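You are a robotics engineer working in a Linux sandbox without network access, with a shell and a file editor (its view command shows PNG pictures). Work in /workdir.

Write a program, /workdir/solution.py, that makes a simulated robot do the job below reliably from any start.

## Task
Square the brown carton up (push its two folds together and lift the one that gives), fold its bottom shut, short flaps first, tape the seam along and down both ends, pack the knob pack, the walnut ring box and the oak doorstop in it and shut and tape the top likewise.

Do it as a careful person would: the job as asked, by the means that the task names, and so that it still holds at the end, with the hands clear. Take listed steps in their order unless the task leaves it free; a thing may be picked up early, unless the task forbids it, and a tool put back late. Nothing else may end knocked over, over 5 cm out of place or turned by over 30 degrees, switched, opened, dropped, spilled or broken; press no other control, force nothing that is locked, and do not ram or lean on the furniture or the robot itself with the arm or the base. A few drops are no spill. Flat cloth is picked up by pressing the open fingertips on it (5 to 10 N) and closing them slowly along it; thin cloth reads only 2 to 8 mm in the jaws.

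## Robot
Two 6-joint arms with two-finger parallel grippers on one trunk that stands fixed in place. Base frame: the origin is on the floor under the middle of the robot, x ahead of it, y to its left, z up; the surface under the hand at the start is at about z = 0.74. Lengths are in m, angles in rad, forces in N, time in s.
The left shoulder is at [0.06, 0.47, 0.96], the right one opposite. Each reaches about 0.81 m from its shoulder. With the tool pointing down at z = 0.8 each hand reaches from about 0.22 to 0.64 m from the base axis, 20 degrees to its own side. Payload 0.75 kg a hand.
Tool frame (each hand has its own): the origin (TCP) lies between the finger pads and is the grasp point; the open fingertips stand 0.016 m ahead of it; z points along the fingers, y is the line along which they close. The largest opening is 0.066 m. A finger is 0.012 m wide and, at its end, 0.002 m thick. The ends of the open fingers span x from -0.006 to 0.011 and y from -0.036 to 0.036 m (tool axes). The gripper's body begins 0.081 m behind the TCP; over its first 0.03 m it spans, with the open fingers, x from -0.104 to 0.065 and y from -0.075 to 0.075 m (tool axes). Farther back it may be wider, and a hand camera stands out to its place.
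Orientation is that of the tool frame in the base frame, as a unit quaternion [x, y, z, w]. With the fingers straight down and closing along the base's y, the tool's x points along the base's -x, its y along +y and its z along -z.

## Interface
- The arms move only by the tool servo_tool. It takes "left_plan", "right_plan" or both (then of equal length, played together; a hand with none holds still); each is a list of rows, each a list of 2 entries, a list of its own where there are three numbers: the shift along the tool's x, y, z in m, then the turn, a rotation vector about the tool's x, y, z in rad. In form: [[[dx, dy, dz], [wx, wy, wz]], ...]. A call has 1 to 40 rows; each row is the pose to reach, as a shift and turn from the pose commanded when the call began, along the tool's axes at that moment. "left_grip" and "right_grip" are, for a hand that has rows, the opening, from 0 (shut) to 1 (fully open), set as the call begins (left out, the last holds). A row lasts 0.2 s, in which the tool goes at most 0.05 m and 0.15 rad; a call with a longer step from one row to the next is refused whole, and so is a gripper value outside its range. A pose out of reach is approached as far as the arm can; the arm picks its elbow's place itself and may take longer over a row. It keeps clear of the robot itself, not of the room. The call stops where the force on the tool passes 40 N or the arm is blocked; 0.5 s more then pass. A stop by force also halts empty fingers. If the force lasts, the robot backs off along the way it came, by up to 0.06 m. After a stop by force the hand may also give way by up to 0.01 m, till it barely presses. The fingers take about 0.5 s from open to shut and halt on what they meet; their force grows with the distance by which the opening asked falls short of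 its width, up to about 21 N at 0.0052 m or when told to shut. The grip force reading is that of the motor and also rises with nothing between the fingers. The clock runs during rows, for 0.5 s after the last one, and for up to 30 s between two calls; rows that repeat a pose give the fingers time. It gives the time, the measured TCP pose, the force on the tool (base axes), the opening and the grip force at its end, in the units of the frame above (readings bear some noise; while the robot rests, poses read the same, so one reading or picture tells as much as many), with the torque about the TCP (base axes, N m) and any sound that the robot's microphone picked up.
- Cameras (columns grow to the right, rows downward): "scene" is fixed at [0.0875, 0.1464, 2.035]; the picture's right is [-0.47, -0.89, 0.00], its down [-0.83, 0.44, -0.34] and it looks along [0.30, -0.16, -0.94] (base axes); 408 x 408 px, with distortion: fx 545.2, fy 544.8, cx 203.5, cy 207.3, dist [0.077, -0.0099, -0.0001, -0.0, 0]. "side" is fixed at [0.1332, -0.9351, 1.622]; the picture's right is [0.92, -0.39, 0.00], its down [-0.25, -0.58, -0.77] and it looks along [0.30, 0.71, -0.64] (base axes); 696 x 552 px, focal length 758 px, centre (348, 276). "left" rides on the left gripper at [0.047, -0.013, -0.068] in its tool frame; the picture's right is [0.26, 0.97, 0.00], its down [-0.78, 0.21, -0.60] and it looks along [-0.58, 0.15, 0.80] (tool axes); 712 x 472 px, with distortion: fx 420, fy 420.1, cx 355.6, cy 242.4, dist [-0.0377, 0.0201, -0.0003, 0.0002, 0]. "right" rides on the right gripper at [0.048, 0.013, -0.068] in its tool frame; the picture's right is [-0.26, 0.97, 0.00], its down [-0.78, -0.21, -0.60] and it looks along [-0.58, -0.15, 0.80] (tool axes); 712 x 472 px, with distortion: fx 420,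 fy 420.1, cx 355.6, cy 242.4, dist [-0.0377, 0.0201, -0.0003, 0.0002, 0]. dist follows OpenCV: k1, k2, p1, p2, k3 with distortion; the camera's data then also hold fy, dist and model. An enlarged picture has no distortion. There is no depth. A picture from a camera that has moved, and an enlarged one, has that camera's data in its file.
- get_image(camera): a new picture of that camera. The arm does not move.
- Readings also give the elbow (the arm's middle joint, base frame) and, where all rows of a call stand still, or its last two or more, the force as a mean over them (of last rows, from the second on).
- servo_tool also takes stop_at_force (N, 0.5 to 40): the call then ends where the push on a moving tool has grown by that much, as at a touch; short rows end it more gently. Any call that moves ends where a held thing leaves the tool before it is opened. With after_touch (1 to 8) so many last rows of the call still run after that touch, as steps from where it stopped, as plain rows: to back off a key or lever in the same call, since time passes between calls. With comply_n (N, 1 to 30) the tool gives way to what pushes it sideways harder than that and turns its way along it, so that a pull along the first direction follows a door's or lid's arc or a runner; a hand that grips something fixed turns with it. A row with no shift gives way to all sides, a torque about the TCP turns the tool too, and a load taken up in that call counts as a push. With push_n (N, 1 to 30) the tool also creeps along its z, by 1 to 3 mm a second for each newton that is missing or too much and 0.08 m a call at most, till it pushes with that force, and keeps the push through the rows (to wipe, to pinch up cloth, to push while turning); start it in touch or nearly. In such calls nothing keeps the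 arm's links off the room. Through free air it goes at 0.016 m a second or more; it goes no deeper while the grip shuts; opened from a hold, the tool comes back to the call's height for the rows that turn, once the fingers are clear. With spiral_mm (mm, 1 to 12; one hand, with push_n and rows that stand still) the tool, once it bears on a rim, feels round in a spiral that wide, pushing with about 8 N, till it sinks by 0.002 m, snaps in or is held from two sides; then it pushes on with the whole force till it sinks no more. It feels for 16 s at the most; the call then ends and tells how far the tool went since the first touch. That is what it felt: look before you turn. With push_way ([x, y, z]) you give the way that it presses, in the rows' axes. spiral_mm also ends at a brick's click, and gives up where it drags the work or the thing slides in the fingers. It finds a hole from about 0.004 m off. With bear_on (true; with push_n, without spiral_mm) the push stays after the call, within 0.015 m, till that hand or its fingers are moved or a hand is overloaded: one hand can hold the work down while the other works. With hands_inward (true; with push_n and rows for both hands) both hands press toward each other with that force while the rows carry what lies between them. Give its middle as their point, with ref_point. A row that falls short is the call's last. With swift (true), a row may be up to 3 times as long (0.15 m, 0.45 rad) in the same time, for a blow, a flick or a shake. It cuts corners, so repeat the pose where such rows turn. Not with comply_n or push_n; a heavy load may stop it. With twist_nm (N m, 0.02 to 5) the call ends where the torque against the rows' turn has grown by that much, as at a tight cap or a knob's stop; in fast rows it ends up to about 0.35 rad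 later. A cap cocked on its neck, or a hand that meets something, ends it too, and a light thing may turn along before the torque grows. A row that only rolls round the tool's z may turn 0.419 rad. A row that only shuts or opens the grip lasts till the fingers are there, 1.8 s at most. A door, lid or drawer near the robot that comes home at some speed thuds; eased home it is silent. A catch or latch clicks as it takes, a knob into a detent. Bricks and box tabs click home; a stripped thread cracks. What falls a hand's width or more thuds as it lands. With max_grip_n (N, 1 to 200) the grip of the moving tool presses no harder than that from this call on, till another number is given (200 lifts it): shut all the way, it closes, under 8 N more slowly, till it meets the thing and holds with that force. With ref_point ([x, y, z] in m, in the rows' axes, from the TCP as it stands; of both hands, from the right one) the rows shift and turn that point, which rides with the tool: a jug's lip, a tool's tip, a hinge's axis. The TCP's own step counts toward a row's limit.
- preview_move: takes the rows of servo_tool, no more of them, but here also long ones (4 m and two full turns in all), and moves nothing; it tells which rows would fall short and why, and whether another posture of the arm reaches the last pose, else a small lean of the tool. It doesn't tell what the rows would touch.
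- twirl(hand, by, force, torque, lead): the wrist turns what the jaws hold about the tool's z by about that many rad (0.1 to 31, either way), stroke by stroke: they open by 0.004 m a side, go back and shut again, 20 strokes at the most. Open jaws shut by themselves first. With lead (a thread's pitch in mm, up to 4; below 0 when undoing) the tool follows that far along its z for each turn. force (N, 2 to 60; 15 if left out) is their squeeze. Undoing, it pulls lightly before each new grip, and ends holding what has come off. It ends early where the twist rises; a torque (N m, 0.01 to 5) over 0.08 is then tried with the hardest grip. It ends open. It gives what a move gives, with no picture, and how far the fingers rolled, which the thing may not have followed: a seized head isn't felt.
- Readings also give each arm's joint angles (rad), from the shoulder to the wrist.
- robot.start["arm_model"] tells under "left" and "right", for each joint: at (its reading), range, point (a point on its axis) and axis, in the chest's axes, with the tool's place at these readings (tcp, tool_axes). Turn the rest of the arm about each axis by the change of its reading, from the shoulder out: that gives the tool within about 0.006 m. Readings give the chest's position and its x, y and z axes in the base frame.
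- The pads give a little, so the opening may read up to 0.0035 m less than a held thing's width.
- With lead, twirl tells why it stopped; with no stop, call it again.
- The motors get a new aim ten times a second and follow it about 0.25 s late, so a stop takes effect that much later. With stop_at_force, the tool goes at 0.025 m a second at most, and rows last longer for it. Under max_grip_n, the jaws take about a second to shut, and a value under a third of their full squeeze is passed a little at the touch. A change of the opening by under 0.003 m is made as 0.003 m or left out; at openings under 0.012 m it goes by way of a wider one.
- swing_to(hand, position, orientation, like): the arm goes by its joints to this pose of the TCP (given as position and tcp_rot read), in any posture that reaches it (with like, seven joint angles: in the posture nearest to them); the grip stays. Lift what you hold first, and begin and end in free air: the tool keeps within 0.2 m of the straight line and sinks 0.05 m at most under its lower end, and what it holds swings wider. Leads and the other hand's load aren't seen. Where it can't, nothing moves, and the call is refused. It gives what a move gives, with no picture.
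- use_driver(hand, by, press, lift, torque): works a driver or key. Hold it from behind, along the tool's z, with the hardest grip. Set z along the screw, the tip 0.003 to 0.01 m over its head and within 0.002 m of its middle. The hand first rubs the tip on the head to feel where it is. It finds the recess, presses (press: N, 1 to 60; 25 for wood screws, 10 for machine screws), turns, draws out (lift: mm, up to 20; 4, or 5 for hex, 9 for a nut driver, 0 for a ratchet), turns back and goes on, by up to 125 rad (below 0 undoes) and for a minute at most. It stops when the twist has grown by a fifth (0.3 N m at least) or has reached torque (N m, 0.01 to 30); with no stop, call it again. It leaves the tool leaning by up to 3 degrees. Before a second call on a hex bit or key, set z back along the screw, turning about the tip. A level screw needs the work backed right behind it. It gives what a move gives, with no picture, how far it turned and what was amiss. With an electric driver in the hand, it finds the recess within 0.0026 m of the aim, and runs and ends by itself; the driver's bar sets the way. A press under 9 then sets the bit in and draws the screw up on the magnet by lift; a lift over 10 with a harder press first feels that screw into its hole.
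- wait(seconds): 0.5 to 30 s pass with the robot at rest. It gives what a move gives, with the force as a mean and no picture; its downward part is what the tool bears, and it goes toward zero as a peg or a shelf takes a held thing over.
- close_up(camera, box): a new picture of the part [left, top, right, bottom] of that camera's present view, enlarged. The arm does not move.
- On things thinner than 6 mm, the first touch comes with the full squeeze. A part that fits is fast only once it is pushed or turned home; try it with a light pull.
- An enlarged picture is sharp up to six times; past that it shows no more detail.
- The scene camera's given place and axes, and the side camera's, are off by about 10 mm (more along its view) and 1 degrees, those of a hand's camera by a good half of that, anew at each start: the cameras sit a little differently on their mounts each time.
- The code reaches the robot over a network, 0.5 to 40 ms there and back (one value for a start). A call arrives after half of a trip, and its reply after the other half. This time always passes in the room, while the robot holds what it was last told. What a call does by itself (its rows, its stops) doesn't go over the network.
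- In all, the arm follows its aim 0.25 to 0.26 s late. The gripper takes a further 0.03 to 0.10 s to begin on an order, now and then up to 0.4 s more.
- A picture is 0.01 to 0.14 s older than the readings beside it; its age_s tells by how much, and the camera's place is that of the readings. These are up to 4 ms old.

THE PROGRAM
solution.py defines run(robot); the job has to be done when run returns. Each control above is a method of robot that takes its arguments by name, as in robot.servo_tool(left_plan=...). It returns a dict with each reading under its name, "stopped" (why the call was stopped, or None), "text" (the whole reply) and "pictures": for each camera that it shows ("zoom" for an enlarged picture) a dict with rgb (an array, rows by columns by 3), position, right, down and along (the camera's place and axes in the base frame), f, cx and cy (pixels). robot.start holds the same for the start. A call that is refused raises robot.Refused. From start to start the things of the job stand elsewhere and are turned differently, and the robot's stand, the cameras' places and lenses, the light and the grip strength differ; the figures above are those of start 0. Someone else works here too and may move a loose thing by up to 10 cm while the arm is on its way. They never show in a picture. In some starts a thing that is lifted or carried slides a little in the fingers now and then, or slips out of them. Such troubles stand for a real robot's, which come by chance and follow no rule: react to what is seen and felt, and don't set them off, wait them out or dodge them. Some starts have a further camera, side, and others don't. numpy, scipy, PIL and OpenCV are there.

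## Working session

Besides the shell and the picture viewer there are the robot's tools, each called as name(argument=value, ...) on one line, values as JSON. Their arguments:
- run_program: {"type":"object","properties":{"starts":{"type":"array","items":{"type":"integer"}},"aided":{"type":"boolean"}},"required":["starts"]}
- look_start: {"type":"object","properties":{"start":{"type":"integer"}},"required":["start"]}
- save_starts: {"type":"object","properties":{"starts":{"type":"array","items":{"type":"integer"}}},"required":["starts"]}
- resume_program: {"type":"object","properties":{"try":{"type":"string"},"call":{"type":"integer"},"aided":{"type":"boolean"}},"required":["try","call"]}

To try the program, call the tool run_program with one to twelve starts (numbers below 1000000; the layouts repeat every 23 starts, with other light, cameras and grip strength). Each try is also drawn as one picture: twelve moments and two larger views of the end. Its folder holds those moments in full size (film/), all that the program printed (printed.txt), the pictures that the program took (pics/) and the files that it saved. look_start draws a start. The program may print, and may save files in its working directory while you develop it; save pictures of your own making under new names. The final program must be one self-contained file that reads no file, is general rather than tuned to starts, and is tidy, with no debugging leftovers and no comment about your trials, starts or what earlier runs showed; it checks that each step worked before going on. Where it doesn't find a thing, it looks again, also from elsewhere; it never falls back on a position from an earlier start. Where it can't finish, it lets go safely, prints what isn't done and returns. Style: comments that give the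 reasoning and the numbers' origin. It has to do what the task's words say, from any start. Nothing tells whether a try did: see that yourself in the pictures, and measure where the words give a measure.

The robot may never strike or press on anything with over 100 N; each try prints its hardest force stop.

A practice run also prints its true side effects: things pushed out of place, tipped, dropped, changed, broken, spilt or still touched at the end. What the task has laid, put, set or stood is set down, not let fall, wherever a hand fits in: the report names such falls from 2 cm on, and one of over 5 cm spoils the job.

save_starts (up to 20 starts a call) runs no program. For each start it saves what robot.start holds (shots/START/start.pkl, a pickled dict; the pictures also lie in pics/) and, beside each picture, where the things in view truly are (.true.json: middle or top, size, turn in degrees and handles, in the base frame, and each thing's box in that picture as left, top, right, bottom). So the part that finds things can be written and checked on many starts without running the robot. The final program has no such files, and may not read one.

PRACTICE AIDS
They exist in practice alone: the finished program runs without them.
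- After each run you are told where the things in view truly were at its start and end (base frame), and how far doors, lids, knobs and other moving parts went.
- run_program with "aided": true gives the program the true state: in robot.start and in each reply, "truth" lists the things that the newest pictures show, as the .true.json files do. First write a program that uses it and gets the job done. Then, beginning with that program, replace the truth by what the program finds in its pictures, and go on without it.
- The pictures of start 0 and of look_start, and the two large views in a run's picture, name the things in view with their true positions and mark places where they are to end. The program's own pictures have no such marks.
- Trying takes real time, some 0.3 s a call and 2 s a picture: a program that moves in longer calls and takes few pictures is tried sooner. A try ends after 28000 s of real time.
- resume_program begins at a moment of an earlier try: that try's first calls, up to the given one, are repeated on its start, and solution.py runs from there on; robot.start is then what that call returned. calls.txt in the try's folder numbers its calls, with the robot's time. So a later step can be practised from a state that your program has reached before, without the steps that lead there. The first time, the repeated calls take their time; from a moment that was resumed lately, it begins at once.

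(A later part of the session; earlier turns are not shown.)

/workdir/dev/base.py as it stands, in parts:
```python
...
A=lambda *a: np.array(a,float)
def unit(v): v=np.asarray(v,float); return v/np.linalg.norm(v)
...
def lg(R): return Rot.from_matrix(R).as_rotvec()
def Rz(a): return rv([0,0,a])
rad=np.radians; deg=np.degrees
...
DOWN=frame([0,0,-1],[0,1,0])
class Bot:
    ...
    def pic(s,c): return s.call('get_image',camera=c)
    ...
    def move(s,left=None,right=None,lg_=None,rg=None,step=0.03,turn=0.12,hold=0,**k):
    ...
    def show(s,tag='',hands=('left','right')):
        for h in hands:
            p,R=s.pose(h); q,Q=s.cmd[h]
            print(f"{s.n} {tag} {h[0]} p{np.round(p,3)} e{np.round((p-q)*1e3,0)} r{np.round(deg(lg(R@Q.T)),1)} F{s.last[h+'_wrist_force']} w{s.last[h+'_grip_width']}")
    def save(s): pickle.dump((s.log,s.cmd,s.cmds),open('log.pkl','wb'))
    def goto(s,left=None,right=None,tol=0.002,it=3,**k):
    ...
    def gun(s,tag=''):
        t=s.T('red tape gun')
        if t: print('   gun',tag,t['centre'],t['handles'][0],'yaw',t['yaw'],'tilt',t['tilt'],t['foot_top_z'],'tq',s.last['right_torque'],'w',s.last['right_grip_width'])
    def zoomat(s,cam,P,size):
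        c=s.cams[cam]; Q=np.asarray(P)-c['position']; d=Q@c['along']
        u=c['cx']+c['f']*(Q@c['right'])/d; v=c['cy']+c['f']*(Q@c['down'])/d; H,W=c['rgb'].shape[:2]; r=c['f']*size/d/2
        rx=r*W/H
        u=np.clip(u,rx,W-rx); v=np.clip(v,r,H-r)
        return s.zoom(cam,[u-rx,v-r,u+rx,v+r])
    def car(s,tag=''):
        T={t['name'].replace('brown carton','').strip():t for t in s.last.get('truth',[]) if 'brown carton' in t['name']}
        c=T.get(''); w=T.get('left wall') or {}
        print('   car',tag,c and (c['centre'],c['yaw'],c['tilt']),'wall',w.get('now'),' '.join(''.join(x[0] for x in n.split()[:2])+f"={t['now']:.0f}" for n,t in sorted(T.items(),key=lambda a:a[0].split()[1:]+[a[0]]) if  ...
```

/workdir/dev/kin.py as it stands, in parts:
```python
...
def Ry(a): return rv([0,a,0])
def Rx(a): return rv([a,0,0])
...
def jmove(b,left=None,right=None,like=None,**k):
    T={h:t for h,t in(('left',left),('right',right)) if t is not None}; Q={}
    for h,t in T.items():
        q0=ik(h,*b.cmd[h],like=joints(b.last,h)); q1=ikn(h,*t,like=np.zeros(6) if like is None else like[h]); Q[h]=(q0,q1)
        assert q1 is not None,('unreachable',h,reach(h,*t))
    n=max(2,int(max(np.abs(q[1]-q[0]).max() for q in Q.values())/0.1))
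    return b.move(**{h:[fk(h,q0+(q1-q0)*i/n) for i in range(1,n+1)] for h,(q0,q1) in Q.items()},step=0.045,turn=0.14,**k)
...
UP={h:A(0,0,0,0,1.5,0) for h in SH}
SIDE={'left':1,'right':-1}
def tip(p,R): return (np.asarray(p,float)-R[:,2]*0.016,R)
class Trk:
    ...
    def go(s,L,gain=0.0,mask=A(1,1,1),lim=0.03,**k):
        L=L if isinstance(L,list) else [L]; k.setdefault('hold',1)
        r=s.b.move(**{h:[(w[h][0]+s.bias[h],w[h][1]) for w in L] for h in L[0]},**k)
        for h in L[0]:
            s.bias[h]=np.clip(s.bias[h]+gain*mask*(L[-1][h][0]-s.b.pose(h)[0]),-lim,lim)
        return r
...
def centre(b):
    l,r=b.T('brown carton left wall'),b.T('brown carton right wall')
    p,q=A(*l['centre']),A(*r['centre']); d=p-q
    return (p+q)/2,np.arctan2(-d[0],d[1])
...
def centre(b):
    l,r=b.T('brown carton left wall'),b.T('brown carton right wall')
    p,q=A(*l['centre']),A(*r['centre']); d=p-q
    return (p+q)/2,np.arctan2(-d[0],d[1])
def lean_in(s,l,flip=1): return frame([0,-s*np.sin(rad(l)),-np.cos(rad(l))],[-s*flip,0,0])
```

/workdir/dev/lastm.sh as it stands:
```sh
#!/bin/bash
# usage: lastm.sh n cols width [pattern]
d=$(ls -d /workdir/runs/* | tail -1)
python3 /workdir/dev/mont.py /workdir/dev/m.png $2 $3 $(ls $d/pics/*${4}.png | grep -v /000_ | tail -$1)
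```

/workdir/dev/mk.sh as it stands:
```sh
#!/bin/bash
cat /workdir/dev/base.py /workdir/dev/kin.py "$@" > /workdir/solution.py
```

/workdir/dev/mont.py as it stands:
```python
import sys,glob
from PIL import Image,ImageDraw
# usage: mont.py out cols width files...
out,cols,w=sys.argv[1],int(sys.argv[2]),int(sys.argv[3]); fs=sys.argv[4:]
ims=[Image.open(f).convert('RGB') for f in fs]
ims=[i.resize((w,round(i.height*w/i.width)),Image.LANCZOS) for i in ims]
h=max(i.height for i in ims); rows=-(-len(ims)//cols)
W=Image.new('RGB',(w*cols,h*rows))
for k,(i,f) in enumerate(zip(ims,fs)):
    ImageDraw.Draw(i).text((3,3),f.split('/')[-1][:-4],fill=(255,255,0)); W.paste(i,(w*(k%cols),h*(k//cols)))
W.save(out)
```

resume_program(try="037_start13", call=67, aided=true)

```text
start 13: the program ran to its end; ended at 143 s after 20 calls; force stops 0; side effects: parcel back bottom is still touched; parcel front bottom is still touched; picture: runs/038_start13/film.png
truly, at the start (base frame, m): brown carton middle [0.39, -0.09, 0.742], turned -90.0 degrees; knob pack middle [0.55, 0.005, 0.756], turned 97.0 degrees; brown carton inside top [0.348, -0.09, 0.808], turned -90.0 degrees; walnut ring box middle [0.393, 0.183, 0.759], turned 20.0 degrees; oak doorstop middle [0.466, 0.117, 0.757], turned 88.0 degrees; brown carton front bottom flap middle [0.309, -0.09, 0.742], turned to 0.0 degrees (shut 90.0, open 0.0); brown carton left bottom flap middle [0.313, -0.06, 0.748], turned to 0.0 degrees (shut 90.0, open 0.0); brown carton back bottom flap middle [0.309, -0.22, 0.75], turned to 0.0 degrees (shut 90.0, open 0.0); brown carton left wall middle [0.39, -0.06, 0.748], turned to 2.0 degrees (shut 90.0, open 0.0); brown carton back wall middle [0.39, -0.22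, 0.75], turned to 178.0 degrees (shut 90.0, open 0.0); brown carton left top flap middle [0.467, -0.06, 0.748], turned to 0.0 degrees (shut 90.0, open 0.0); brown carton front top flap middle [0.471, -0.09, 0.742], turned to 0.0 degrees (shut 90.0, open 0.0); brown carton back top flap middle [0.471, -0.22, 0.75], turned to 0.0 degrees (shut 90.0, open 0.0); red tape gun middle [0.434, -0.461, 0.769], turned 10.0 degrees; carton leaflet middle [0.719, -0.155, 0.873], turned -90.0 degrees
truly, at the end (base frame, m): brown carton middle [0.377, -0.16, 0.854], turned -2.0 degrees; knob pack middle [0.598, 0.008, 0.756], turned 90.0 degrees; brown carton inside top [0.379, -0.093, 0.896], turned -2.0 degrees; walnut ring box middle [0.393, 0.183, 0.759], turned 20.0 degrees; oak doorstop middle [0.466, 0.117, 0.757], turned 88.0 degrees; brown carton front bottom flap middle [0.378, -0.126, 0.904], turned to 86.8 degrees (shut 90.0, open 0.0); brown carton back bottom flap middle [0.385, -0.059, 0.903], turned to 88.1 degrees (shut 90.0, open 0.0); brown carton right bottom flap middle [0.445, -0.094, 0.898], turned to 89.6 degrees (shut 90.0, open 0.0); brown carton left bottom flap middle [0.318, -0.091, 0.898], turned to 89.5 degrees (shut 90.0, open 0.0); brown carton back wall middle [0.387, -0.026, 0.854], turned to 92.2 degrees (shut 90.0, open 0.0); brown carton left wall middle [0.285, -0.089, 0.854], turned to 87.8 degrees (shut 90.0, open 0.0); brown carton front top flap middle [0.377, -0.159, 0.773], turned to 0.7 degrees (shut 90.0, open 0.0); brown carton back top flap middle [0.387, -0.027, 0.773], turned to 1.1 degrees (shut 90.0, open 0.0); brown carton right top flap middle [0.479, -0.097, 0.777], turned to -0.0 degrees (shut 90.0, open 0.0); brown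 carton left top flap middle [0.285, -0.089, 0.776], turned to 0.0 degrees (shut 90.0, open 0.0); carton leaflet middle [0.719, -0.155, 0.873], turned -90.0 degrees
truly, parts that move: brown carton front bottom flap turns from 90 (shut) to 0 (open) degrees: 0 at the start, -3.2 to 86.8 on the way, 86.8 at the end; brown carton left bottom flap turns from 90 (shut) to 0 (open) degrees: 0 at the start, -15.2 to 146.3 on the way, 89.5 at the end; brown carton back bottom flap turns from 90 (shut) to 0 (open) degrees: 0 at the start, 0 to 88.1 on the way, 88.1 at the end; brown carton left wall turns from 90 (shut) to 0 (open) degrees: 2 at the start, 2 to 88.5 on the way, 87.8 at the end; brown carton back wall turns from 90 (shut) to 0 (open) degrees: 178 at the start, 91.5 to 178 on the way, 92.2 at the end; brown carton left top flap turns from 90 (shut) to 0 (open) degrees: 0 at the start, 0 to 0 on the way, 0 at the end; brown carton front top flap turns from 90 (shut) to 0 (open) degrees: 0 at the start, 0 to 4.2 on the way, 0.7 at the end; brown carton back top flap turns from 90 (shut) to 0 (open) degrees: 0 at the start, -0.3 to 3.3 on the way, 1.1 at the end
[ 0.3815 -0.0445  0.902 ] 1.4840146756621075
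73 pinch l p[0.33  0.199 1.047] e[ 0. -1. -3.] r[-0.   0.3  0.1] F[2.9, -3.0, 1.2] w0.0
73 pinch r p[ 0.316 -0.044  0.946] e[ 4.  2. 10.] r[ 0.7 -0.7  0.1] F[3.2, 4.5, 10.5] w0.0023
   car  ([0.316, -0.043, 0.854], -89.0, 90) wall 87.0 bb=1 fb=-0 lb=90 rb=92 bt=1 ft=1 lt=0 rt=-0
   car  ([0.381, -0.162, 0.854], -2.0, 90) wall 87.0 bb=1 fb=-1 lb=89 rb=91 bt=1 ft=1 lt=0 rt=-0
   car  ([0.381, -0.162, 0.854], -2.0, 90) wall 87.0 bb=1 fb=-1 lb=89 rb=91 bt=1 ft=1 lt=0 rt=-0
[ 0.3865 -0.095   0.902 ] 88.21935755400132
[0.744 0.339 1.426 0.721 0.948 1.97 ] [ 0.349 -0.007  1.908  0.845  1.084  1.585]
80 pre l p[0.39  0.008 0.96 ] e[3. 0. 7.] r[-0.3 -0.4  0.3] F[0.8, -1.1, 2.1] w0.0657
80 pre r p[ 0.384 -0.197  0.96 ] e[ 3. -0.  6.] r[ 0.5 -0.4 -0.3] F[0.7, 0.7, 2.1] w0.0661
   car  ([0.381, -0.162, 0.854], -2.0, 90) wall 87.0 bb=1 fb=-1 lb=89 rb=91 bt=1 ft=1 lt=0 rt=-0
   car 20 ([0.379, -0.161, 0.854], -3.0, 90) wall 87.0 bb=9 fb=10 lb=89 rb=91 bt=1 ft=1 lt=0 rt=-0
   car 40 ([0.379, -0.161, 0.854], -3.0, 90) wall 87.0 bb=32 fb=32 lb=89 rb=88 bt=1 ft=1 lt=0 rt=-0
   car 60 ([0.379, -0.161, 0.854], -3.0, 90) wall 87.0 bb=52 fb=52 lb=89 rb=89 bt=0 ft=2 lt=0 rt=-0
   car 80 ([0.379, -0.161, 0.854], -3.0, 90) wall 87.0 bb=72 fb=71 lb=89 rb=89 bt=1 ft=1 lt=0 rt=-0
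   car 90 ([0.379, -0.161, 0.854], -3.0, 90) wall 87.0 bb=79 fb=81 lb=89 rb=89 bt=1 ft=1 lt=0 rt=-0
   car dn ([0.377, -0.16, 0.854], -2.0, 90) wall 87.8 bb=88 fb=87 lb=90 rb=90 bt=1 ft=1 lt=0 rt=-0
86  l p[ 0.382 -0.07   0.92 ] e[13.  1. 17.] r[-1.5 -0.8  1.6] F[2.2, -2.5, 6.6] w0.0654
86  r p[ 0.384 -0.12   0.92 ] e[ 9.  1. 13.] r[ 1.4 -1.  -1.2] F[3.0, 0.8, 6.7] w0.0657
{'left': array([-0.0186, -0.0077, -0.0121]), 'right': array([-0.0098,  0.0065, -0.0084])}
```

```bash
cd /workdir; cat dev/e4.py dev/e5.py; cat dev/e3.py | head -40
```

```text
def run(robot):
    b=Bot(robot)
    G=Rz(rad(14)); c0=A(0.455,-0.46,0.74)
    R=G@DOWN; g=c0+G@A(-0.094,-0.017,0.029)
    b.goto(right=(g+A(0,0,0.07),R),it=1)
    b.goto(right=(g,R),step=0.015,it=2); b.show('at',['right'])
    b.move(right=b.cmd['right'],rg=0,hold=4); b.show('grip',['right']); b.gun()
    p=b.cmd['right'][0]
    b.move(right=[(p+G@A(0.24*(1-np.cos(a)),0,0.24*np.sin(a)),R) for a in np.linspace(0.1,1.0,10)]+[(p+G@A(0.13,0,0.32),R)],step=0.02,hold=3); b.show('lift',['right']); b.gun()
    b.pic('side'); b.pic('right')
    b.move(right=b.cmd['right'],rg=0,hold=10,max_grip_n=7); b.gun('loose')
    b.move(right=b.cmd['right'],rg=0,hold=4,max_grip_n=200); b.gun('tight')
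    R=Rz(rad(-90))@DOWN
    b.goto(right=(A(0.53,-0.30,1.04),R)); b.show('over',['right']); b.gun()
    b.pic('side'); b.pic('right')
    b.save()
def run(robot):
    b=Bot(robot,('007_start0',17))
    def d(*v,**k):
        r=b.move(right=(b.cmd['right'][0]+A(*v),None),**k); b.show(str(v),['right']); b.gun(); print('   ',b.T('brown carton')['centre'])
        if 'sound' in r['text']: print([l for l in r['text'].split('\n') if 'sound' in l])
    Z=lambda: b.zoomat('side',(0.38,-0.115,0.79),0.25)
    b.move(right=(b.cmd['right'][0]+A(0,0,0.02),None))
    b.move(right=(b.cmd['right'][0]+A(-0.08,0.19,0),rv([-0.15,0,0])@b.cmd['right'][1]))
    b.pic('side')
    d(0,0,-0.03,step=0.005,hold=2)
    d(0,0,-0.012,step=0.005,hold=2); Z()
    d(-0.03,0,0,step=0.005,hold=2); Z()
    d(-0.05,0,0,step=0.005,hold=2); Z()
    d(0,0,0.05,step=0.005,hold=2); Z()
    b.save()
def run(robot):
    b=Bot(robot)
    G=Rz(rad(14)); c0=A(0.455,-0.46,0.74)
    al=rad(42)
    R=G@frame([np.cos(al),0,-np.sin(al)],[0,1,0]); g=c0+G@A(-0.09,-0.017,0.024)
    b.move(right=(g+A(0,0,0.12),G@DOWN))
    b.goto(right=(g+A(0,0,0.07),R)); b.show('pre',['right']); b.pic('side')
    b.goto(right=(g,R),step=0.015); b.show('at',['right']); b.pic('right')
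    b.move(right=b.cmd['right'],rg=0,hold=4); b.show('grip',['right']); print(b.last['right_grasp_force']); print(b.T('red tape gun'))
    b.move(right=(b.cmd['right'][0]+A(0.02,0,0.10),None),step=0.01,hold=3); b.show('lift',['right']); print(b.T('red tape gun')); print(b.last['right_torque'])
    b.pic('side'); b.pic('right')
    b.move(right=(b.cmd['right'][0]+A(0,0,0.15),None),step=0.01,hold=3); b.show('lift',['right']); print(b.T('red tape gun')); print(b.last['right_torque'])
    b.pic('side'); b.pic('right')
    b.save()
```

```bash
cd /workdir; dev/lastm.sh 1 1 696
```

```text
(no output)
```

View /workdir/dev/m.png

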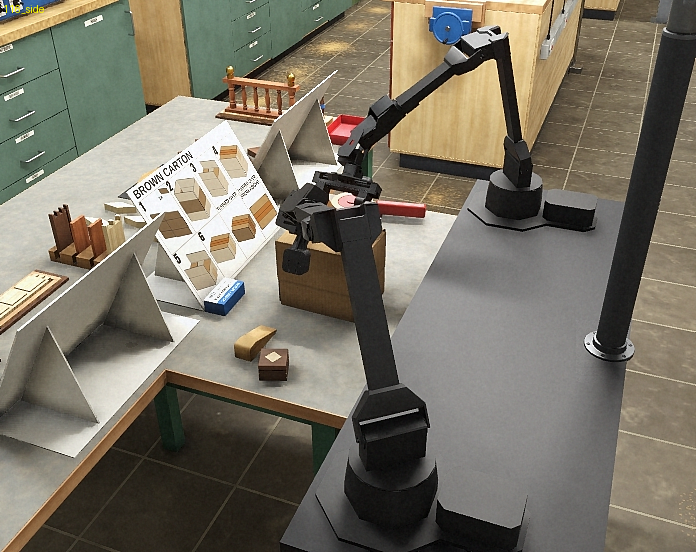

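```bash
cd /workdir; cat >> dev/kin.py <<'E'
def gunpose(P,phi,lam=60,Y=np.eye(3),sw=None):
    "tool pose for the roller centre at P, gun leaning phi toward travel (-x of Y), tool leaning lam toward -y"
    G=Y@Ry(-rad(phi))
    return (P+G@A(0.033,0,0.235),G@Rx(rad(lam))@Rz(-np.pi/2)@DOWN)
E
cat > dev/e26.py <<'E'
START=13
def run(robot):
    b=Bot(robot,('038_start13',86))
    b.pic('side'); C,yaw=centre(b); C[2]=0.902; print(C,deg(yaw)); Y=Rz(yaw-np.pi/2)
    T=Trk(b); T.bias={'left':A(-0.012,-0.002,-0.006),'right':A(-0.006,0.002,-0.006)}
    def hand(h,u,z,lean=45,x=0): s=SIDE[h]; return {h:tip(C+Y@A(x,s*(0.067-u),z),Y@lean_in(s,lean))}
    T.go({**hand('right',0.032,0.002)},step=0.008); b.car()
    T.go([hand('left',0.05,0.018,55,-0.01),hand('left',0.08,0.018,58,-0.02)],step=0.008); b.car(); b.show('hop')
    T.go(hand('left',0.08,0.0,58,-0.02),step=0.008); b.car(); b.show('hop')
    T.go(hand('right',0.0,0.09)); b.car(); b.pic('left')
    g=b.T('red tape gun'); G=Rz(rad(10)); c0=A(0.434,-0.461,0.74)
    R=G@DOWN; g=c0+G@A(-0.094,-0.017,0.029)
    jmove(b,right=(g+A(0,0,0.2),R),like=UP,rg=0.8)
    b.goto(right=(g+A(0,0,0.07),R),it=1); b.pic('scene')
    b.goto(right=(g,R),step=0.015,it=2); b.show('at',['right'])
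    b.move(right=b.cmd['right'],rg=0,hold=4); b.show('grip',['right']); b.gun()
    p=b.cmd['right'][0]
    b.move(right=[(p+G@A(0.24*(1-np.cos(a)),0,0.24*np.sin(a)),R) for a in np.linspace(0.1,1.0,10)]+[(p+G@A(0.13,0,0.32),R)],step=0.02,hold=3); b.show('lift',['right']); b.gun()
    P=A(0.49,-0.33,0.88)
    b.move(right=gunpose(P,0,0),hold=1); b.gun('yaw'); b.show('',['right'])
    for lam in (30,60,72,60):
        b.move(right=gunpose(P,0,lam),hold=1); b.gun(lam); b.show('',['right'])
    b.pic('side'); b.pic('scene'); b.pic('right'); b.car()
    b.save()
E
dev/mk.sh dev/e26.py
```

```text
(no output)
```

resume_program(try="038_start13", call=86, aided=true)

```text
start 13: the program ran to its end; ended at 178 s after 23 calls; force stops 0; side effects: parcel back bottom is still touched; parcel front bottom is still touched; parcel gun is still touched; picture: runs/039_start13/film.png
truly, at the start (base frame, m): brown carton middle [0.39, -0.09, 0.742], turned -90.0 degrees; knob pack middle [0.55, 0.005, 0.756], turned 97.0 degrees; brown carton inside top [0.348, -0.09, 0.808], turned -90.0 degrees; walnut ring box middle [0.393, 0.183, 0.759], turned 20.0 degrees; oak doorstop middle [0.466, 0.117, 0.757], turned 88.0 degrees; brown carton front bottom flap middle [0.309, -0.09, 0.742], turned to 0.0 degrees (shut 90.0, open 0.0); brown carton left bottom flap middle [0.313, -0.06, 0.748], turned to 0.0 degrees (shut 90.0, open 0.0); brown carton back bottom flap middle [0.309, -0.22, 0.75], turned to 0.0 degrees (shut 90.0, open 0.0); brown carton left wall middle [0.39, -0.06, 0.748], turned to 2.0 degrees (shut 90.0, open 0.0); brown carton back wall middle [0.39, -0.22, 0.75], turned to 178.0 degrees (shut 90.0, open 0.0); brown carton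 left top flap middle [0.467, -0.06, 0.748], turned to 0.0 degrees (shut 90.0, open 0.0); brown carton front top flap middle [0.471, -0.09, 0.742], turned to 0.0 degrees (shut 90.0, open 0.0); brown carton back top flap middle [0.471, -0.22, 0.75], turned to 0.0 degrees (shut 90.0, open 0.0); red tape gun middle [0.434, -0.461, 0.769], turned 10.0 degrees; carton leaflet middle [0.719, -0.155, 0.873], turned -90.0 degrees
truly, at the end (base frame, m): brown carton middle [0.374, -0.166, 0.854], turned -2.0 degrees; knob pack middle [0.598, 0.008, 0.756], turned 90.0 degrees; brown carton inside top [0.376, -0.099, 0.896], turned -2.0 degrees; walnut ring box middle [0.393, 0.183, 0.759], turned 20.0 degrees; oak doorstop middle [0.466, 0.117, 0.757], turned 88.0 degrees; brown carton back bottom flap middle [0.382, -0.066, 0.904], turned to 87.3 degrees (shut 90.0, open 0.0); brown carton left bottom flap middle [0.315, -0.098, 0.898], turned to 89.6 degrees (shut 90.0, open 0.0); brown carton front bottom flap middle [0.375, -0.133, 0.903], turned to 89.2 degrees (shut 90.0, open 0.0); brown carton right bottom flap middle [0.442, -0.1, 0.898], turned to 89.6 degrees (shut 90.0, open 0.0); brown carton back wall middle [0.384, -0.033, 0.854], turned to 92.3 degrees (shut 90.0, open 0.0); brown carton left wall middle [0.282, -0.096, 0.854], turned to 87.7 degrees (shut 90.0, open 0.0); red tape gun middle [0.539, -0.305, 0.994], turned 100.0 degrees; brown carton right wall middle [0.476, -0.103, 0.854], turned to 87.7 degrees (shut 90.0, open 0.0); brown carton left top flap middle [0.282, -0.096, 0.776], turned to 0.0 degrees (shut 90.0, open 0.0); brown carton back top flap middle [0.384, -0.033, 0.773], turned to -0.1 degrees (shut 90.0, open 0.0); carton leaflet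 middle [0.719, -0.155, 0.873], turned -90.0 degrees
truly, parts that move: brown carton front bottom flap turns from 90 (shut) to 0 (open) degrees: 0 at the start, -1.5 to 90.3 on the way, 89.2 at the end; brown carton left bottom flap turns from 90 (shut) to 0 (open) degrees: 0 at the start, 0 to 90.3 on the way, 89.6 at the end; brown carton back bottom flap turns from 90 (shut) to 0 (open) degrees: 0 at the start, 0 to 88.9 on the way, 87.3 at the end; brown carton left wall turns from 90 (shut) to 0 (open) degrees: 2 at the start, 2 to 88.3 on the way, 87.7 at the end; brown carton back wall turns from 90 (shut) to 0 (open) degrees: 178 at the start, 91.7 to 178 on the way, 92.3 at the end; brown carton left top flap turns from 90 (shut) to 0 (open) degrees: 0 at the start, 0 to 0 on the way, 0 at the end; brown carton front top flap turns from 90 (shut) to 0 (open) degrees: 0 at the start, 0 to 4.2 on the way, 4.2 at the end; brown carton back top flap turns from 90 (shut) to 0 (open) degrees: 0 at the start, -0.1 to 1.1 on the way, -0.1 at the end
[ 0.382 -0.093  0.902] 87.63862534182438
   car  ([0.374, -0.16, 0.854], -3.0, 90) wall 87.9 bb=89 fb=90 lb=90 rb=90 bt=1 ft=1 lt=0 rt=-0
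   car  ([0.374, -0.164, 0.854], -3.0, 90) wall 88.3 bb=78 fb=90 lb=90 rb=90 bt=-0 ft=3 lt=0 rt=-0
89 hop l p[ 0.356 -0.089  0.926] e[6. 4. 3.] r[-0.1 -0.1  0.8] F[-2.3, 5.6, 3.3] w0.0657
89 hop r p[ 0.377 -0.132  0.917] e[3. 6. 8.] r[ 1.2 -0.6  0.2] F[1.1, 1.0, 5.0] w0.0661
   car  ([0.374, -0.165, 0.854], -2.0, 90) wall 87.8 bb=88 fb=90 lb=90 rb=90 bt=-0 ft=4 lt=0 rt=-0
90 hop l p[ 0.357 -0.093  0.915] e[ 7.  1. 11.] r[-0.9 -0.3  0.6] F[0.9, 0.4, 5.1] w0.0657
90 hop r p[ 0.377 -0.132  0.917] e[3. 6. 8.] r[ 1.2 -0.6  0.2] F[2.0, 1.8, 5.4] w0.0661
   car  ([0.374, -0.166, 0.854], -2.0, 90) wall 87.7 bb=87 fb=89 lb=90 rb=90 bt=-0 ft=4 lt=0 rt=-0
99 at r p[ 0.344 -0.494  0.768] e[4. 6. 1.] r[ 1.  -0.7  0.4] F[1.4, 0.6, 1.5] w0.0528
100 grip r p[ 0.343 -0.494  0.768] e[3. 6. 1.] r[ 1.  -0.5  0.3] F[-0.7, -0.4, 4.2] w0.0217
   gun  [0.434, -0.461, 0.769] [0.344, -0.494, 0.769] yaw 10.0 tilt 0 [0.74, 0.798] tq [0.29, -0.04, 0.17] w 0.0217
101 lift r p[ 0.465 -0.481  1.081] e[-3. -4. -7.] r[ 1.   1.2 -0.1] F[-6.7, -0.8, -7.7] w0.0217
   gun  [0.502, -0.456, 0.979] [0.474, -0.479, 1.067] yaw 11.0 tilt 71 [0.824, 1.134] tq [-0.09, 0.13, 0.05] w 0.0217
   gun yaw [0.538, -0.372, 1.007] [0.524, -0.341, 1.096] yaw -96.0 tilt 71 [0.851, 1.163] tq [0.18, 0.12, 0.07] w 0.0217
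102  r p[ 0.524 -0.332  1.11 ] e[ 1. -2. -5.] r[0.5 1.  0.1] F[-0.3, -0.8, -4.3] w0.0217
   gun 30 [0.539, -0.317, 0.991] [0.527, -0.333, 1.084] yaw 107.0 tilt 100 [0.831, 1.151] tq [-0.15, 0.05, -0.1] w 0.0217
103  r p[ 0.528 -0.332  1.1  ] e[  5.  -2. -15.] r[-0.2  2.2 -0.2] F[8.0, 0.5, -1.9] w0.0217
   gun 60 [0.54, -0.287, 1.0] [0.527, -0.329, 1.084] yaw 96.0 tilt 117 [0.847, 1.153] tq [-0.36, 0.13, 0.02] w 0.0217
104  r p[ 0.527 -0.333  1.098] e[  4.  -3. -17.] r[-0.4  2.1  0. ] F[8.7, -1.0, -1.9] w0.0217
   gun 72 [0.54, -0.28, 1.012] [0.525, -0.326, 1.094] yaw 94.0 tilt 119 [0.861, 1.162] tq [-0.39, 0.11, -0.07] w 0.0213
105  r p[ 0.525 -0.331  1.106] e[  2.  -1. -10.] r[-0.5  1.1  0.1] F[4.2, -0.4, -2.4] w0.0213
   gun 60 [0.539, -0.305, 0.994] [0.527, -0.333, 1.084] yaw 100.0 tilt 107 [0.835, 1.153] tq [-0.11, -0.01, -0.03] w 0.0217
106  r p[ 0.527 -0.335  1.096] e[  4.  -5. -19.] r[ 0.5  2.5 -0.4] F[-1.2, 0.5, -6.7] w0.0217
   car  ([0.374, -0.166, 0.854], -2.0, 90) wall 87.7 bb=87 fb=89 lb=90 rb=90 bt=-0 lt=0
```

```bash
cd /workdir; tail -4 runs/039_start13/calls.txt; cat >> dev/kin.py <<'E'
def gunframe(b):
    t=b.T('red tape gun'); p,R=b.pose('right'); c=A(*t['centre']); d=c-A(*t['handles'][0])
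    gy=R[:,1]; gx=unit(d-gy*(d@gy)); G=np.column_stack([gx,gy,np.cross(gx,gy)])
    return c+G@A(0.141,-0.05,0),G
G0=np.column_stack([[0,0,-1],[1,0,0],[0,-1,0]]).astype(float)
class Gun:
    def __init__(s,b): s.b=b; s.fit()
    def fit(s):
        P,G=gunframe(s.b); p,R=s.b.pose('right'); s.off=G.T@(p-P); s.rel=G.T@R
    def pose(s,P,phi,Y=np.eye(3)):
        G=Y@Ry(-rad(phi))@G0; return (P+G@s.off,G@s.rel)
    def now(s):
        p,R=s.b.pose('right'); G=R@s.rel.T; return p-G@s.off
    def show(s,tag,C,Y):
        P,G=gunframe(s.b); G=Y.T@G; q,Q=s.b.cmd['right']; Pc=q-Q@s.rel.T@s.off
        print(s.b.n,tag,'roller',np.round(Y.T@(P-C)*1e3),'read',np.round(Y.T@(s.now()-C)*1e3),'cmd',np.round(Y.T@(Pc-C)*1e3),'phi %.0f side %.0f'%(deg(np.arctan2(G[0,0],-G[2,0])),deg(np.arcsin(G[1,0]))),'w',s.b.last['right_grip_width'],s.b.last.get('sound',''))
E
cat > dev/e27.py <<'E'
START=13
def run(robot):
    b=Bot(robot,('039_start13',109))
    b.pic('side'); C=A(0.379,-0.0995,0.902); Y=Rz(rad(-2))
    P=A(0.49,-0.33,0.88)
    b.move(right=[gunpose(P,0,90),gunpose(P,0,60)],hold=1); b.gun()
    g=Gun(b); print(g.off,deg(lg(g.rel)))
    T=Trk(b)
    def go(L,**k): return T.go([{'right':g.pose(C+Y@A(x,0,z),phi,Y)} for x,z,phi in L],**k)
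    T.go({'right':g.pose(A(0.53,-0.28,0.86),0,Y)}); g.fit()
    go([(0.135,-0.05,0)],gain=0.9); g.show('pre',C,Y); g.fit()
    go([(0.12,-0.05,0)],gain=0.9); g.show('pre',C,Y); b.car(); b.pic('side')
    go([(0.108,-0.05,0)],step=0.005); g.show('on',C,Y)
    go([(0.100,-0.05,0)],step=0.005); g.show('on',C,Y); b.car(); print(b.last['text'][:600])
    go([(0.100,-0.02,0)],step=0.005); g.show('up',C,Y)
    go([(0.100,0.0,5)],step=0.005); g.show('up',C,Y)
    go([(0.098,0.008,10),(0.09,0.012,15),(0.08,0.008,15)],step=0.005); g.show('rim',C,Y); b.car()
    go([(0.05,0.004,15)],step=0.005); g.show('top',C,Y); b.car()
    b.pic('side'); b.zoomat('side',C+A(0.06,0,0),0.25); b.zoomat('scene',C+A(0.06,0,0),0.25); b.pic('right'); b.pic('left')
    print([t['name'] for t in b.last['truth']])
    b.save()
E
dev/mk.sh dev/e27.py
```

```text
106 177.6 s servo_tool
107 177.6 s get_image
108 177.6 s get_image
109 177.7 s get_image
```

resume_program(try="039_start13", call=109, aided=true)

```text
start 13: the program ran to its end; ended at 198 s after 17 calls; force stops 0; side effects: parcel back bottom is still touched; parcel front bottom is still touched; parcel gun is still touched; picture: runs/040_start13/film.png
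truly, at the start (base frame, m): brown carton middle [0.39, -0.09, 0.742], turned -90.0 degrees; knob pack middle [0.55, 0.005, 0.756], turned 97.0 degrees; brown carton inside top [0.348, -0.09, 0.808], turned -90.0 degrees; walnut ring box middle [0.393, 0.183, 0.759], turned 20.0 degrees; oak doorstop middle [0.466, 0.117, 0.757], turned 88.0 degrees; brown carton front bottom flap middle [0.309, -0.09, 0.742], turned to 0.0 degrees (shut 90.0, open 0.0); brown carton left bottom flap middle [0.313, -0.06, 0.748], turned to 0.0 degrees (shut 90.0, open 0.0); brown carton back bottom flap middle [0.309, -0.22, 0.75], turned to 0.0 degrees (shut 90.0, open 0.0); brown carton left wall middle [0.39, -0.06, 0.748], turned to 2.0 degrees (shut 90.0, open 0.0); brown carton back wall middle [0.39, -0.22, 0.75], turned to 178.0 degrees (shut 90.0, open 0.0); brown carton left top flap middle [0.467, -0.06, 0.748], turned to 0.0 degrees (shut 90.0, open 0.0); brown carton front top flap middle [0.471, -0.09, 0.742], turned to 0.0 degrees (shut 90.0, open 0.0); brown carton back top flap middle [0.471, -0.22, 0.75], turned to 0.0 degrees (shut 90.0, open 0.0); red tape gun middle [0.434, -0.461, 0.769], turned 10.0 degrees; carton leaflet middle [0.719, -0.155, 0.873], turned -90.0 degrees
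truly, at the end (base frame, m): brown carton middle [0.371, -0.167, 0.854], turned -1.0 degrees; knob pack middle [0.598, 0.008, 0.756], turned 90.0 degrees; brown carton inside top [0.373, -0.1, 0.896], turned -1.0 degrees; walnut ring box middle [0.393, 0.183, 0.759], turned 20.0 degrees; oak doorstop middle [0.466, 0.117, 0.757], turned 88.0 degrees; brown carton back bottom flap middle [0.379, -0.067, 0.903], turned to 87.8 degrees (shut 90.0, open 0.0); brown carton left bottom flap middle [0.312, -0.1, 0.898], turned to 89.6 degrees (shut 90.0, open 0.0); brown carton front bottom flap middle [0.372, -0.134, 0.902], turned to 89.6 degrees (shut 90.0, open 0.0); brown carton right bottom flap middle [0.439, -0.101, 0.898], turned to 89.6 degrees (shut 90.0, open 0.0); brown carton back wall middle [0.38, -0.033, 0.854], turned to 92.4 degrees (shut 90.0, open 0.0); brown carton left wall middle [0.278, -0.098, 0.854], turned to 87.6 degrees (shut 90.0, open 0.0); red tape gun middle [0.441, -0.102, 1.068], turned -2.0 degrees; brown carton right wall middle [0.472, -0.103, 0.854], turned to 87.6 degrees (shut 90.0, open 0.0); brown carton left top flap middle [0.279, -0.098, 0.776], turned to 0.0 degrees (shut 90.0, open 0.0); brown carton back top flap middle [0.38, -0.033, 0.773], turned to -0.1 degrees (shut 90.0, open 0.0); carton leaflet middle [0.719, -0.155, 0.873], turned -90.0 degrees
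truly, parts that move: brown carton front bottom flap turns from 90 (shut) to 0 (open) degrees: 0 at the start, 0 to 90.3 on the way, 89.6 at the end; brown carton left bottom flap turns from 90 (shut) to 0 (open) degrees: 0 at the start, 0 to 90 on the way, 89.6 at the end; brown carton back bottom flap turns from 90 (shut) to 0 (open) degrees: 0 at the start, 0 to 88.9 on the way, 87.8 at the end; brown carton left wall turns from 90 (shut) to 0 (open) degrees: 2 at the start, 2 to 88.3 on the way, 87.6 at the end; brown carton back wall turns from 90 (shut) to 0 (open) degrees: 178 at the start, 91.7 to 178 on the way, 92.4 at the end; brown carton left top flap turns from 90 (shut) to 0 (open) degrees: 0 at the start, 0 to 0 on the way, 0 at the end; brown carton front top flap turns from 90 (shut) to 0 (open) degrees: 0 at the start, 0 to 4.2 on the way, 3.7 at the end; brown carton back top flap turns from 90 (shut) to 0 (open) degrees: 0 at the start, -0.2 to 1.1 on the way, -0.1 at the end
   gun  [0.538, -0.329, 0.991] [0.527, -0.335, 1.085] yaw 135.0 tilt 94 [0.832, 1.15] tq [0.04, -0.06, -0.06] w 0.0217
[-0.2451  0.0342 -0.0001] [ -0.     146.8464  -0.    ]
113 pre roller [129.  -3. -60.] read [129.  -4. -59.] cmd [135.  -0. -50.] phi -1 side -0 w 0.0217 
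114 pre roller [119.  -8. -61.] read [120.  -6. -62.] cmd [121.   1. -41.] phi -2 side -2 w 0.0217 
   car  ([0.374, -0.166, 0.854], -2.0, 90) wall 87.7 bb=87 fb=89 lb=90 rb=90 bt=-0 ft=4 lt=0
116 on roller [111. -11. -48.] read [110. -10. -48.] cmd [101.   2. -29.] phi -1 side -1 w 0.0217 
117 on roller [107. -12. -46.] read [105. -12. -46.] cmd [ 93.   2. -29.] phi -1 side -1 w 0.0217 
   car  ([0.372, -0.167, 0.854], -1.0, 90) wall 87.7 bb=87 fb=89 lb=90 rb=90 bt=-0 ft=4 lt=0
time_s: 187.7
left_position: [0.3539, -0.0954, 0.9152]
left_tcp_rot: [-0.605, 0.625, -0.344, -0.353]
left_wrist_force: [0.1, 1.9, 5.0]
left_torque: [-0.04, 0.19, 0.01]
left_grip_width: 0.0661
left_grasp_force: 0.1
left_joint angles: [0.922, 0.66, 0.0, 1.408, 1.328, 0.586, 1.464]
left_elbow: [0.1992, 0.2861, 1.1611]
right_position: [0.5221, -0.1116, 1.1013]
right_tcp_rot: [0.646, 0.606, 0.332, -0.324]
right_wrist_force: [12.8, 4.1, -1.8]
right_torque: [-0.09, -0.48, 0.07]
right_grip_width: 0.0217
right_grasp_force: 29.8
right_joint angles: [0.403, 0.496, 0.0, 1.009, 0.897, 1.248, 1.911]
right_e
118 up roller [106. -10. -12.] read [103. -12. -12.] cmd [93.  2.  1.] phi -0 side -1 w 0.0217 
119 up roller [101.  -4.   6.] read [98. -6.  6.] cmd [93.  2. 21.] phi 4 side -1 w 0.0217 
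120 rim roller [76. -2. 17.] read [75. -5. 17.] cmd [73.  2. 29.] phi 14 side -0 w 0.0217 
   car  ([0.371, -0.167, 0.854], -1.0, 90) wall 87.7 bb=88 fb=89 lb=90 rb=90 bt=-0 ft=4 lt=0
121 top roller [49. -1. 17.] read [48. -3. 17.] cmd [43.  2. 25.] phi 14 side -0 w 0.0217 
   car  ([0.371, -0.167, 0.854], -1.0, 90) wall 87.6 bb=88 fb=90 lb=90 rb=90 bt=-0 ft=4 lt=0
['brown carton', 'knob pack', 'brown carton inside', 'walnut ring box', 'oak doorstop', 'brown carton back bottom flap', 'brown carton left bottom flap', 'brown carton front bottom flap', 'brown carton right bottom flap', 'brown carton back wall', 'brown carton left wall', 'red tape gun', 'brown carton right wall', 'brown carton left top flap', 'brown carton back top flap', 'brown carton front top flap']
```

```bash
cd /workdir; dev/lastm.sh 4 2 640
```

```text
(no output)
```

View /workdir/dev/m.png

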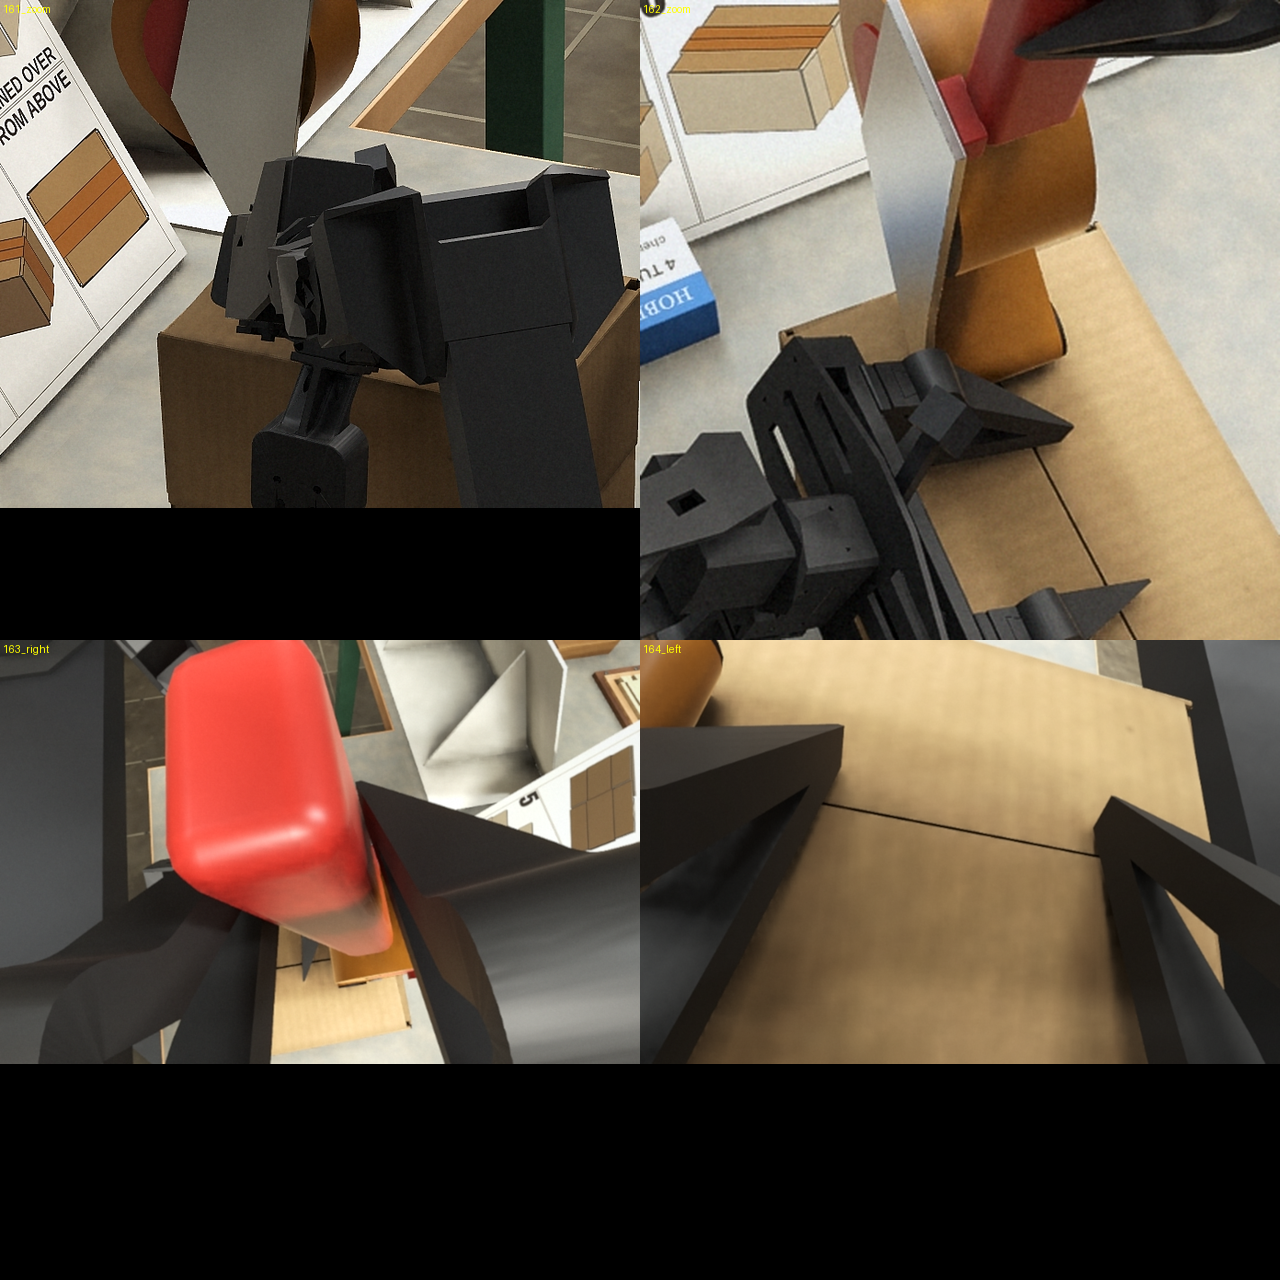

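```bash
cd /workdir; tail -1 runs/040_start13/calls.txt; cat > dev/e28.py <<'E'
START=13
def run(robot):
    b=Bot(robot,('040_start13',126))
    b.pic('side'); C=A(0.376,-0.1005,0.902); Y=Rz(rad(-1.5))
    g=Gun(b); T=Trk(b); T.bias={'left':A(-0.006,-0.002,-0.006),'right':A(-0.004,0.002,0.010)}
    def hand(h,u,z,lean=45,x=0): s=SIDE[h]; return {h:tip(C+Y@A(x,s*(0.067-u),z),Y@lean_in(s,lean))}
    def go(L,**k): return T.go([{'right':g.pose(C+Y@A(x,0,z),phi,Y)} for x,z,phi in L],**k)
    T.go([hand('left',0.08,0.018,58,-0.02),hand('left',0.02,0.018,58,-0.0)],step=0.01); b.car()
    T.go(hand('left',0.02,-0.008,58,0),step=0.01); b.car(); b.show()
    go([(-0.06,0.004,15)],step=0.008); g.show('top',C,Y); b.car()
    b.pic('left'); b.zoomat('scene',C+A(0.0,0,0),0.3); b.pic('side')
    go([(-0.09,0.004,35)],step=0.008); g.show('top',C,Y); b.car()
    go([(-0.101,0.002,45),(-0.103,-0.005,55),(-0.103,-0.02,60)],step=0.005); g.show('rim',C,Y); b.car()
    go([(-0.101,-0.05,60)],step=0.005); g.show('down',C,Y); b.car(); b.show()
    b.zoomat('scene',C+A(-0.05,0,0),0.35); b.pic('side')
    b.save()
E
dev/mk.sh dev/e28.py
```

```text
126 197.8 s get_image
```

resume_program(try="040_start13", call=126, aided=true)

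```text
start 13: the program ran to its end; ended at 211 s after 12 calls; force stops 0; side effects: parcel back bottom is still touched; parcel gun is still touched; picture: runs/041_start13/film.png
truly, at the start (base frame, m): brown carton middle [0.39, -0.09, 0.742], turned -90.0 degrees; knob pack middle [0.55, 0.005, 0.756], turned 97.0 degrees; brown carton inside top [0.348, -0.09, 0.808], turned -90.0 degrees; walnut ring box middle [0.393, 0.183, 0.759], turned 20.0 degrees; oak doorstop middle [0.466, 0.117, 0.757], turned 88.0 degrees; brown carton front bottom flap middle [0.309, -0.09, 0.742], turned to 0.0 degrees (shut 90.0, open 0.0); brown carton left bottom flap middle [0.313, -0.06, 0.748], turned to 0.0 degrees (shut 90.0, open 0.0); brown carton back bottom flap middle [0.309, -0.22, 0.75], turned to 0.0 degrees (shut 90.0, open 0.0); brown carton left wall middle [0.39, -0.06, 0.748], turned to 2.0 degrees (shut 90.0, open 0.0); brown carton back wall middle [0.39, -0.22, 0.75], turned to 178.0 degrees (shut 90.0, open 0.0); brown carton left top flap middle [0.467, -0.06, 0.748], turned to 0.0 degrees (shut 90.0, open 0.0); brown carton front top flap middle [0.471, -0.09, 0.742], turned to 0.0 degrees (shut 90.0, open 0.0); brown carton back top flap middle [0.471, -0.22, 0.75], turned to 0.0 degrees (shut 90.0, open 0.0); red tape gun middle [0.434, -0.461, 0.769], turned 10.0 degrees; carton leaflet middle [0.719, -0.155, 0.873], turned -90.0 degrees
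truly, at the end (base frame, m): brown carton middle [0.37, -0.164, 0.854], turned -2.0 degrees; knob pack middle [0.598, 0.008, 0.756], turned 90.0 degrees; brown carton inside top [0.372, -0.097, 0.896], turned -2.0 degrees; walnut ring box middle [0.393, 0.183, 0.759], turned 20.0 degrees; oak doorstop middle [0.466, 0.117, 0.757], turned 88.0 degrees; brown carton back bottom flap middle [0.379, -0.064, 0.904], turned to 86.6 degrees (shut 90.0, open 0.0); brown carton back wall middle [0.38, -0.031, 0.854], turned to 92.3 degrees (shut 90.0, open 0.0); brown carton left bottom flap middle [0.311, -0.096, 0.898], turned to 89.5 degrees (shut 90.0, open 0.0); brown carton front bottom flap middle [0.371, -0.131, 0.904], turned to 86.9 degrees (shut 90.0, open 0.0); brown carton right bottom flap middle [0.439, -0.098, 0.898], turned to 89.5 degrees (shut 90.0, open 0.0); brown carton left wall middle [0.278, -0.094, 0.854], turned to 87.7 degrees (shut 90.0, open 0.0); brown carton right wall middle [0.472, -0.101, 0.854], turned to 87.7 degrees (shut 90.0, open 0.0); red tape gun middle [0.238, -0.096, 1.061], turned -1.0 degrees; brown carton back top flap middle [0.38, -0.032, 0.773], turned to 1.3 degrees (shut 90.0, open 0.0); brown carton left top flap middle [0.278, -0.094, 0.776], turned to 0.0 degrees (shut 90.0, open 0.0); brown carton front top flap middle [0.37, -0.163, 0.773], turned to 1.4 degrees (shut 90.0, open 0.0)
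truly, parts that move: brown carton front bottom flap turns from 90 (shut) to 0 (open) degrees: 0 at the start, 0 to 89.6 on the way, 86.9 at the end; brown carton left bottom flap turns from 90 (shut) to 0 (open) degrees: 0 at the start, 0 to 89.6 on the way, 89.5 at the end; brown carton back bottom flap turns from 90 (shut) to 0 (open) degrees: 0 at the start, 0 to 87.8 on the way, 86.6 at the end; brown carton left wall turns from 90 (shut) to 0 (open) degrees: 2 at the start, 2 to 87.7 on the way, 87.7 at the end; brown carton back wall turns from 90 (shut) to 0 (open) degrees: 178 at the start, 92.3 to 178 on the way, 92.3 at the end; brown carton left top flap turns from 90 (shut) to 0 (open) degrees: 0 at the start, 0 to 0 on the way, 0 at the end; brown carton front top flap turns from 90 (shut) to 0 (open) degrees: 0 at the start, 0 to 1.4 on the way, 1.4 at the end; brown carton back top flap turns from 90 (shut) to 0 (open) degrees: 0 at the start, -0.2 to 2.1 on the way, 1.3 at the end
   car  ([0.37, -0.163, 0.854], -2.0, 90) wall 87.7 bb=86 fb=87 lb=90 rb=90 bt=2 lt=0
   car  ([0.37, -0.163, 0.854], -2.0, 90) wall 87.7 bb=86 fb=87 lb=90 rb=90 bt=2 lt=0
129  l p[ 0.373 -0.048  0.916] e[ 1. -6. 19.] r[-1.8 -0.1  0.1] F[1.2, -0.3, 7.9] w0.0657
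129  r p[ 0.397 -0.1    1.168] e[ 5. -2. -6.] r[-0.5  0.7  0.1] F[3.3, 1.8, 0.5] w0.0217
130 top roller [-58.   2.  18.] read [-57.   1.  19.] cmd [-64.   2.  14.] phi 16 side 1 w 0.0217 
   car  ([0.37, -0.163, 0.854], -2.0, 90) wall 87.7 bb=86 fb=87 lb=90 rb=90 bt=2 lt=0
134 top roller [-88.   1.  18.] read [-87.   3.  20.] cmd [-94.   2.  14.] phi 36 side -0 w 0.0217 
   car  ([0.37, -0.164, 0.854], -2.0, 90) wall 87.7 bb=87 fb=87 lb=90 rb=90 bt=2 lt=0
  REACH right row 3 (row 3: joint 6 at its end (1 is at the shoulder); short by 0.007 m and 0.017 rad)
135 rim roller [-89.   0.  18.] read [-88.   2.  20.] cmd [-88.   2.  20.] phi 38 side -0 w 0.0217 
   car  ([0.37, -0.164, 0.854], -2.0, 90) wall 87.7 bb=87 fb=87 lb=90 rb=90 bt=1 lt=0
  REACH right row 2 (row 2: joint 6 at its end (1 is at the shoulder); short by 0.007 m and 0.017 rad)
136 down roller [-88.  -0.  18.] read [-88.   3.  20.] cmd [-88.   3.  20.] phi 39 side -0 w 0.0217 
   car  ([0.37, -0.164, 0.854], -2.0, 90) wall 87.7 bb=87 fb=87 lb=90 rb=90 bt=1 lt=0
136  l p[ 0.374 -0.047  0.915] e[ 2. -5. 19.] r[-1.9 -0.1  0.3] F[-0.3, -0.6, 9.0] w0.0657
136  r p[ 0.161 -0.094  1.135] e[0. 0. 0.] r[0. 0. 0.] F[0.4, 2.6, 3.8] w0.0217
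```

```bash
cd /workdir; d=runs/041_start13/pics; python3 dev/mont.py dev/m.png 2 600 $(ls $d/*.png | grep -v /000_ | tail -5 | head -4)
```

```text
(no output)
```

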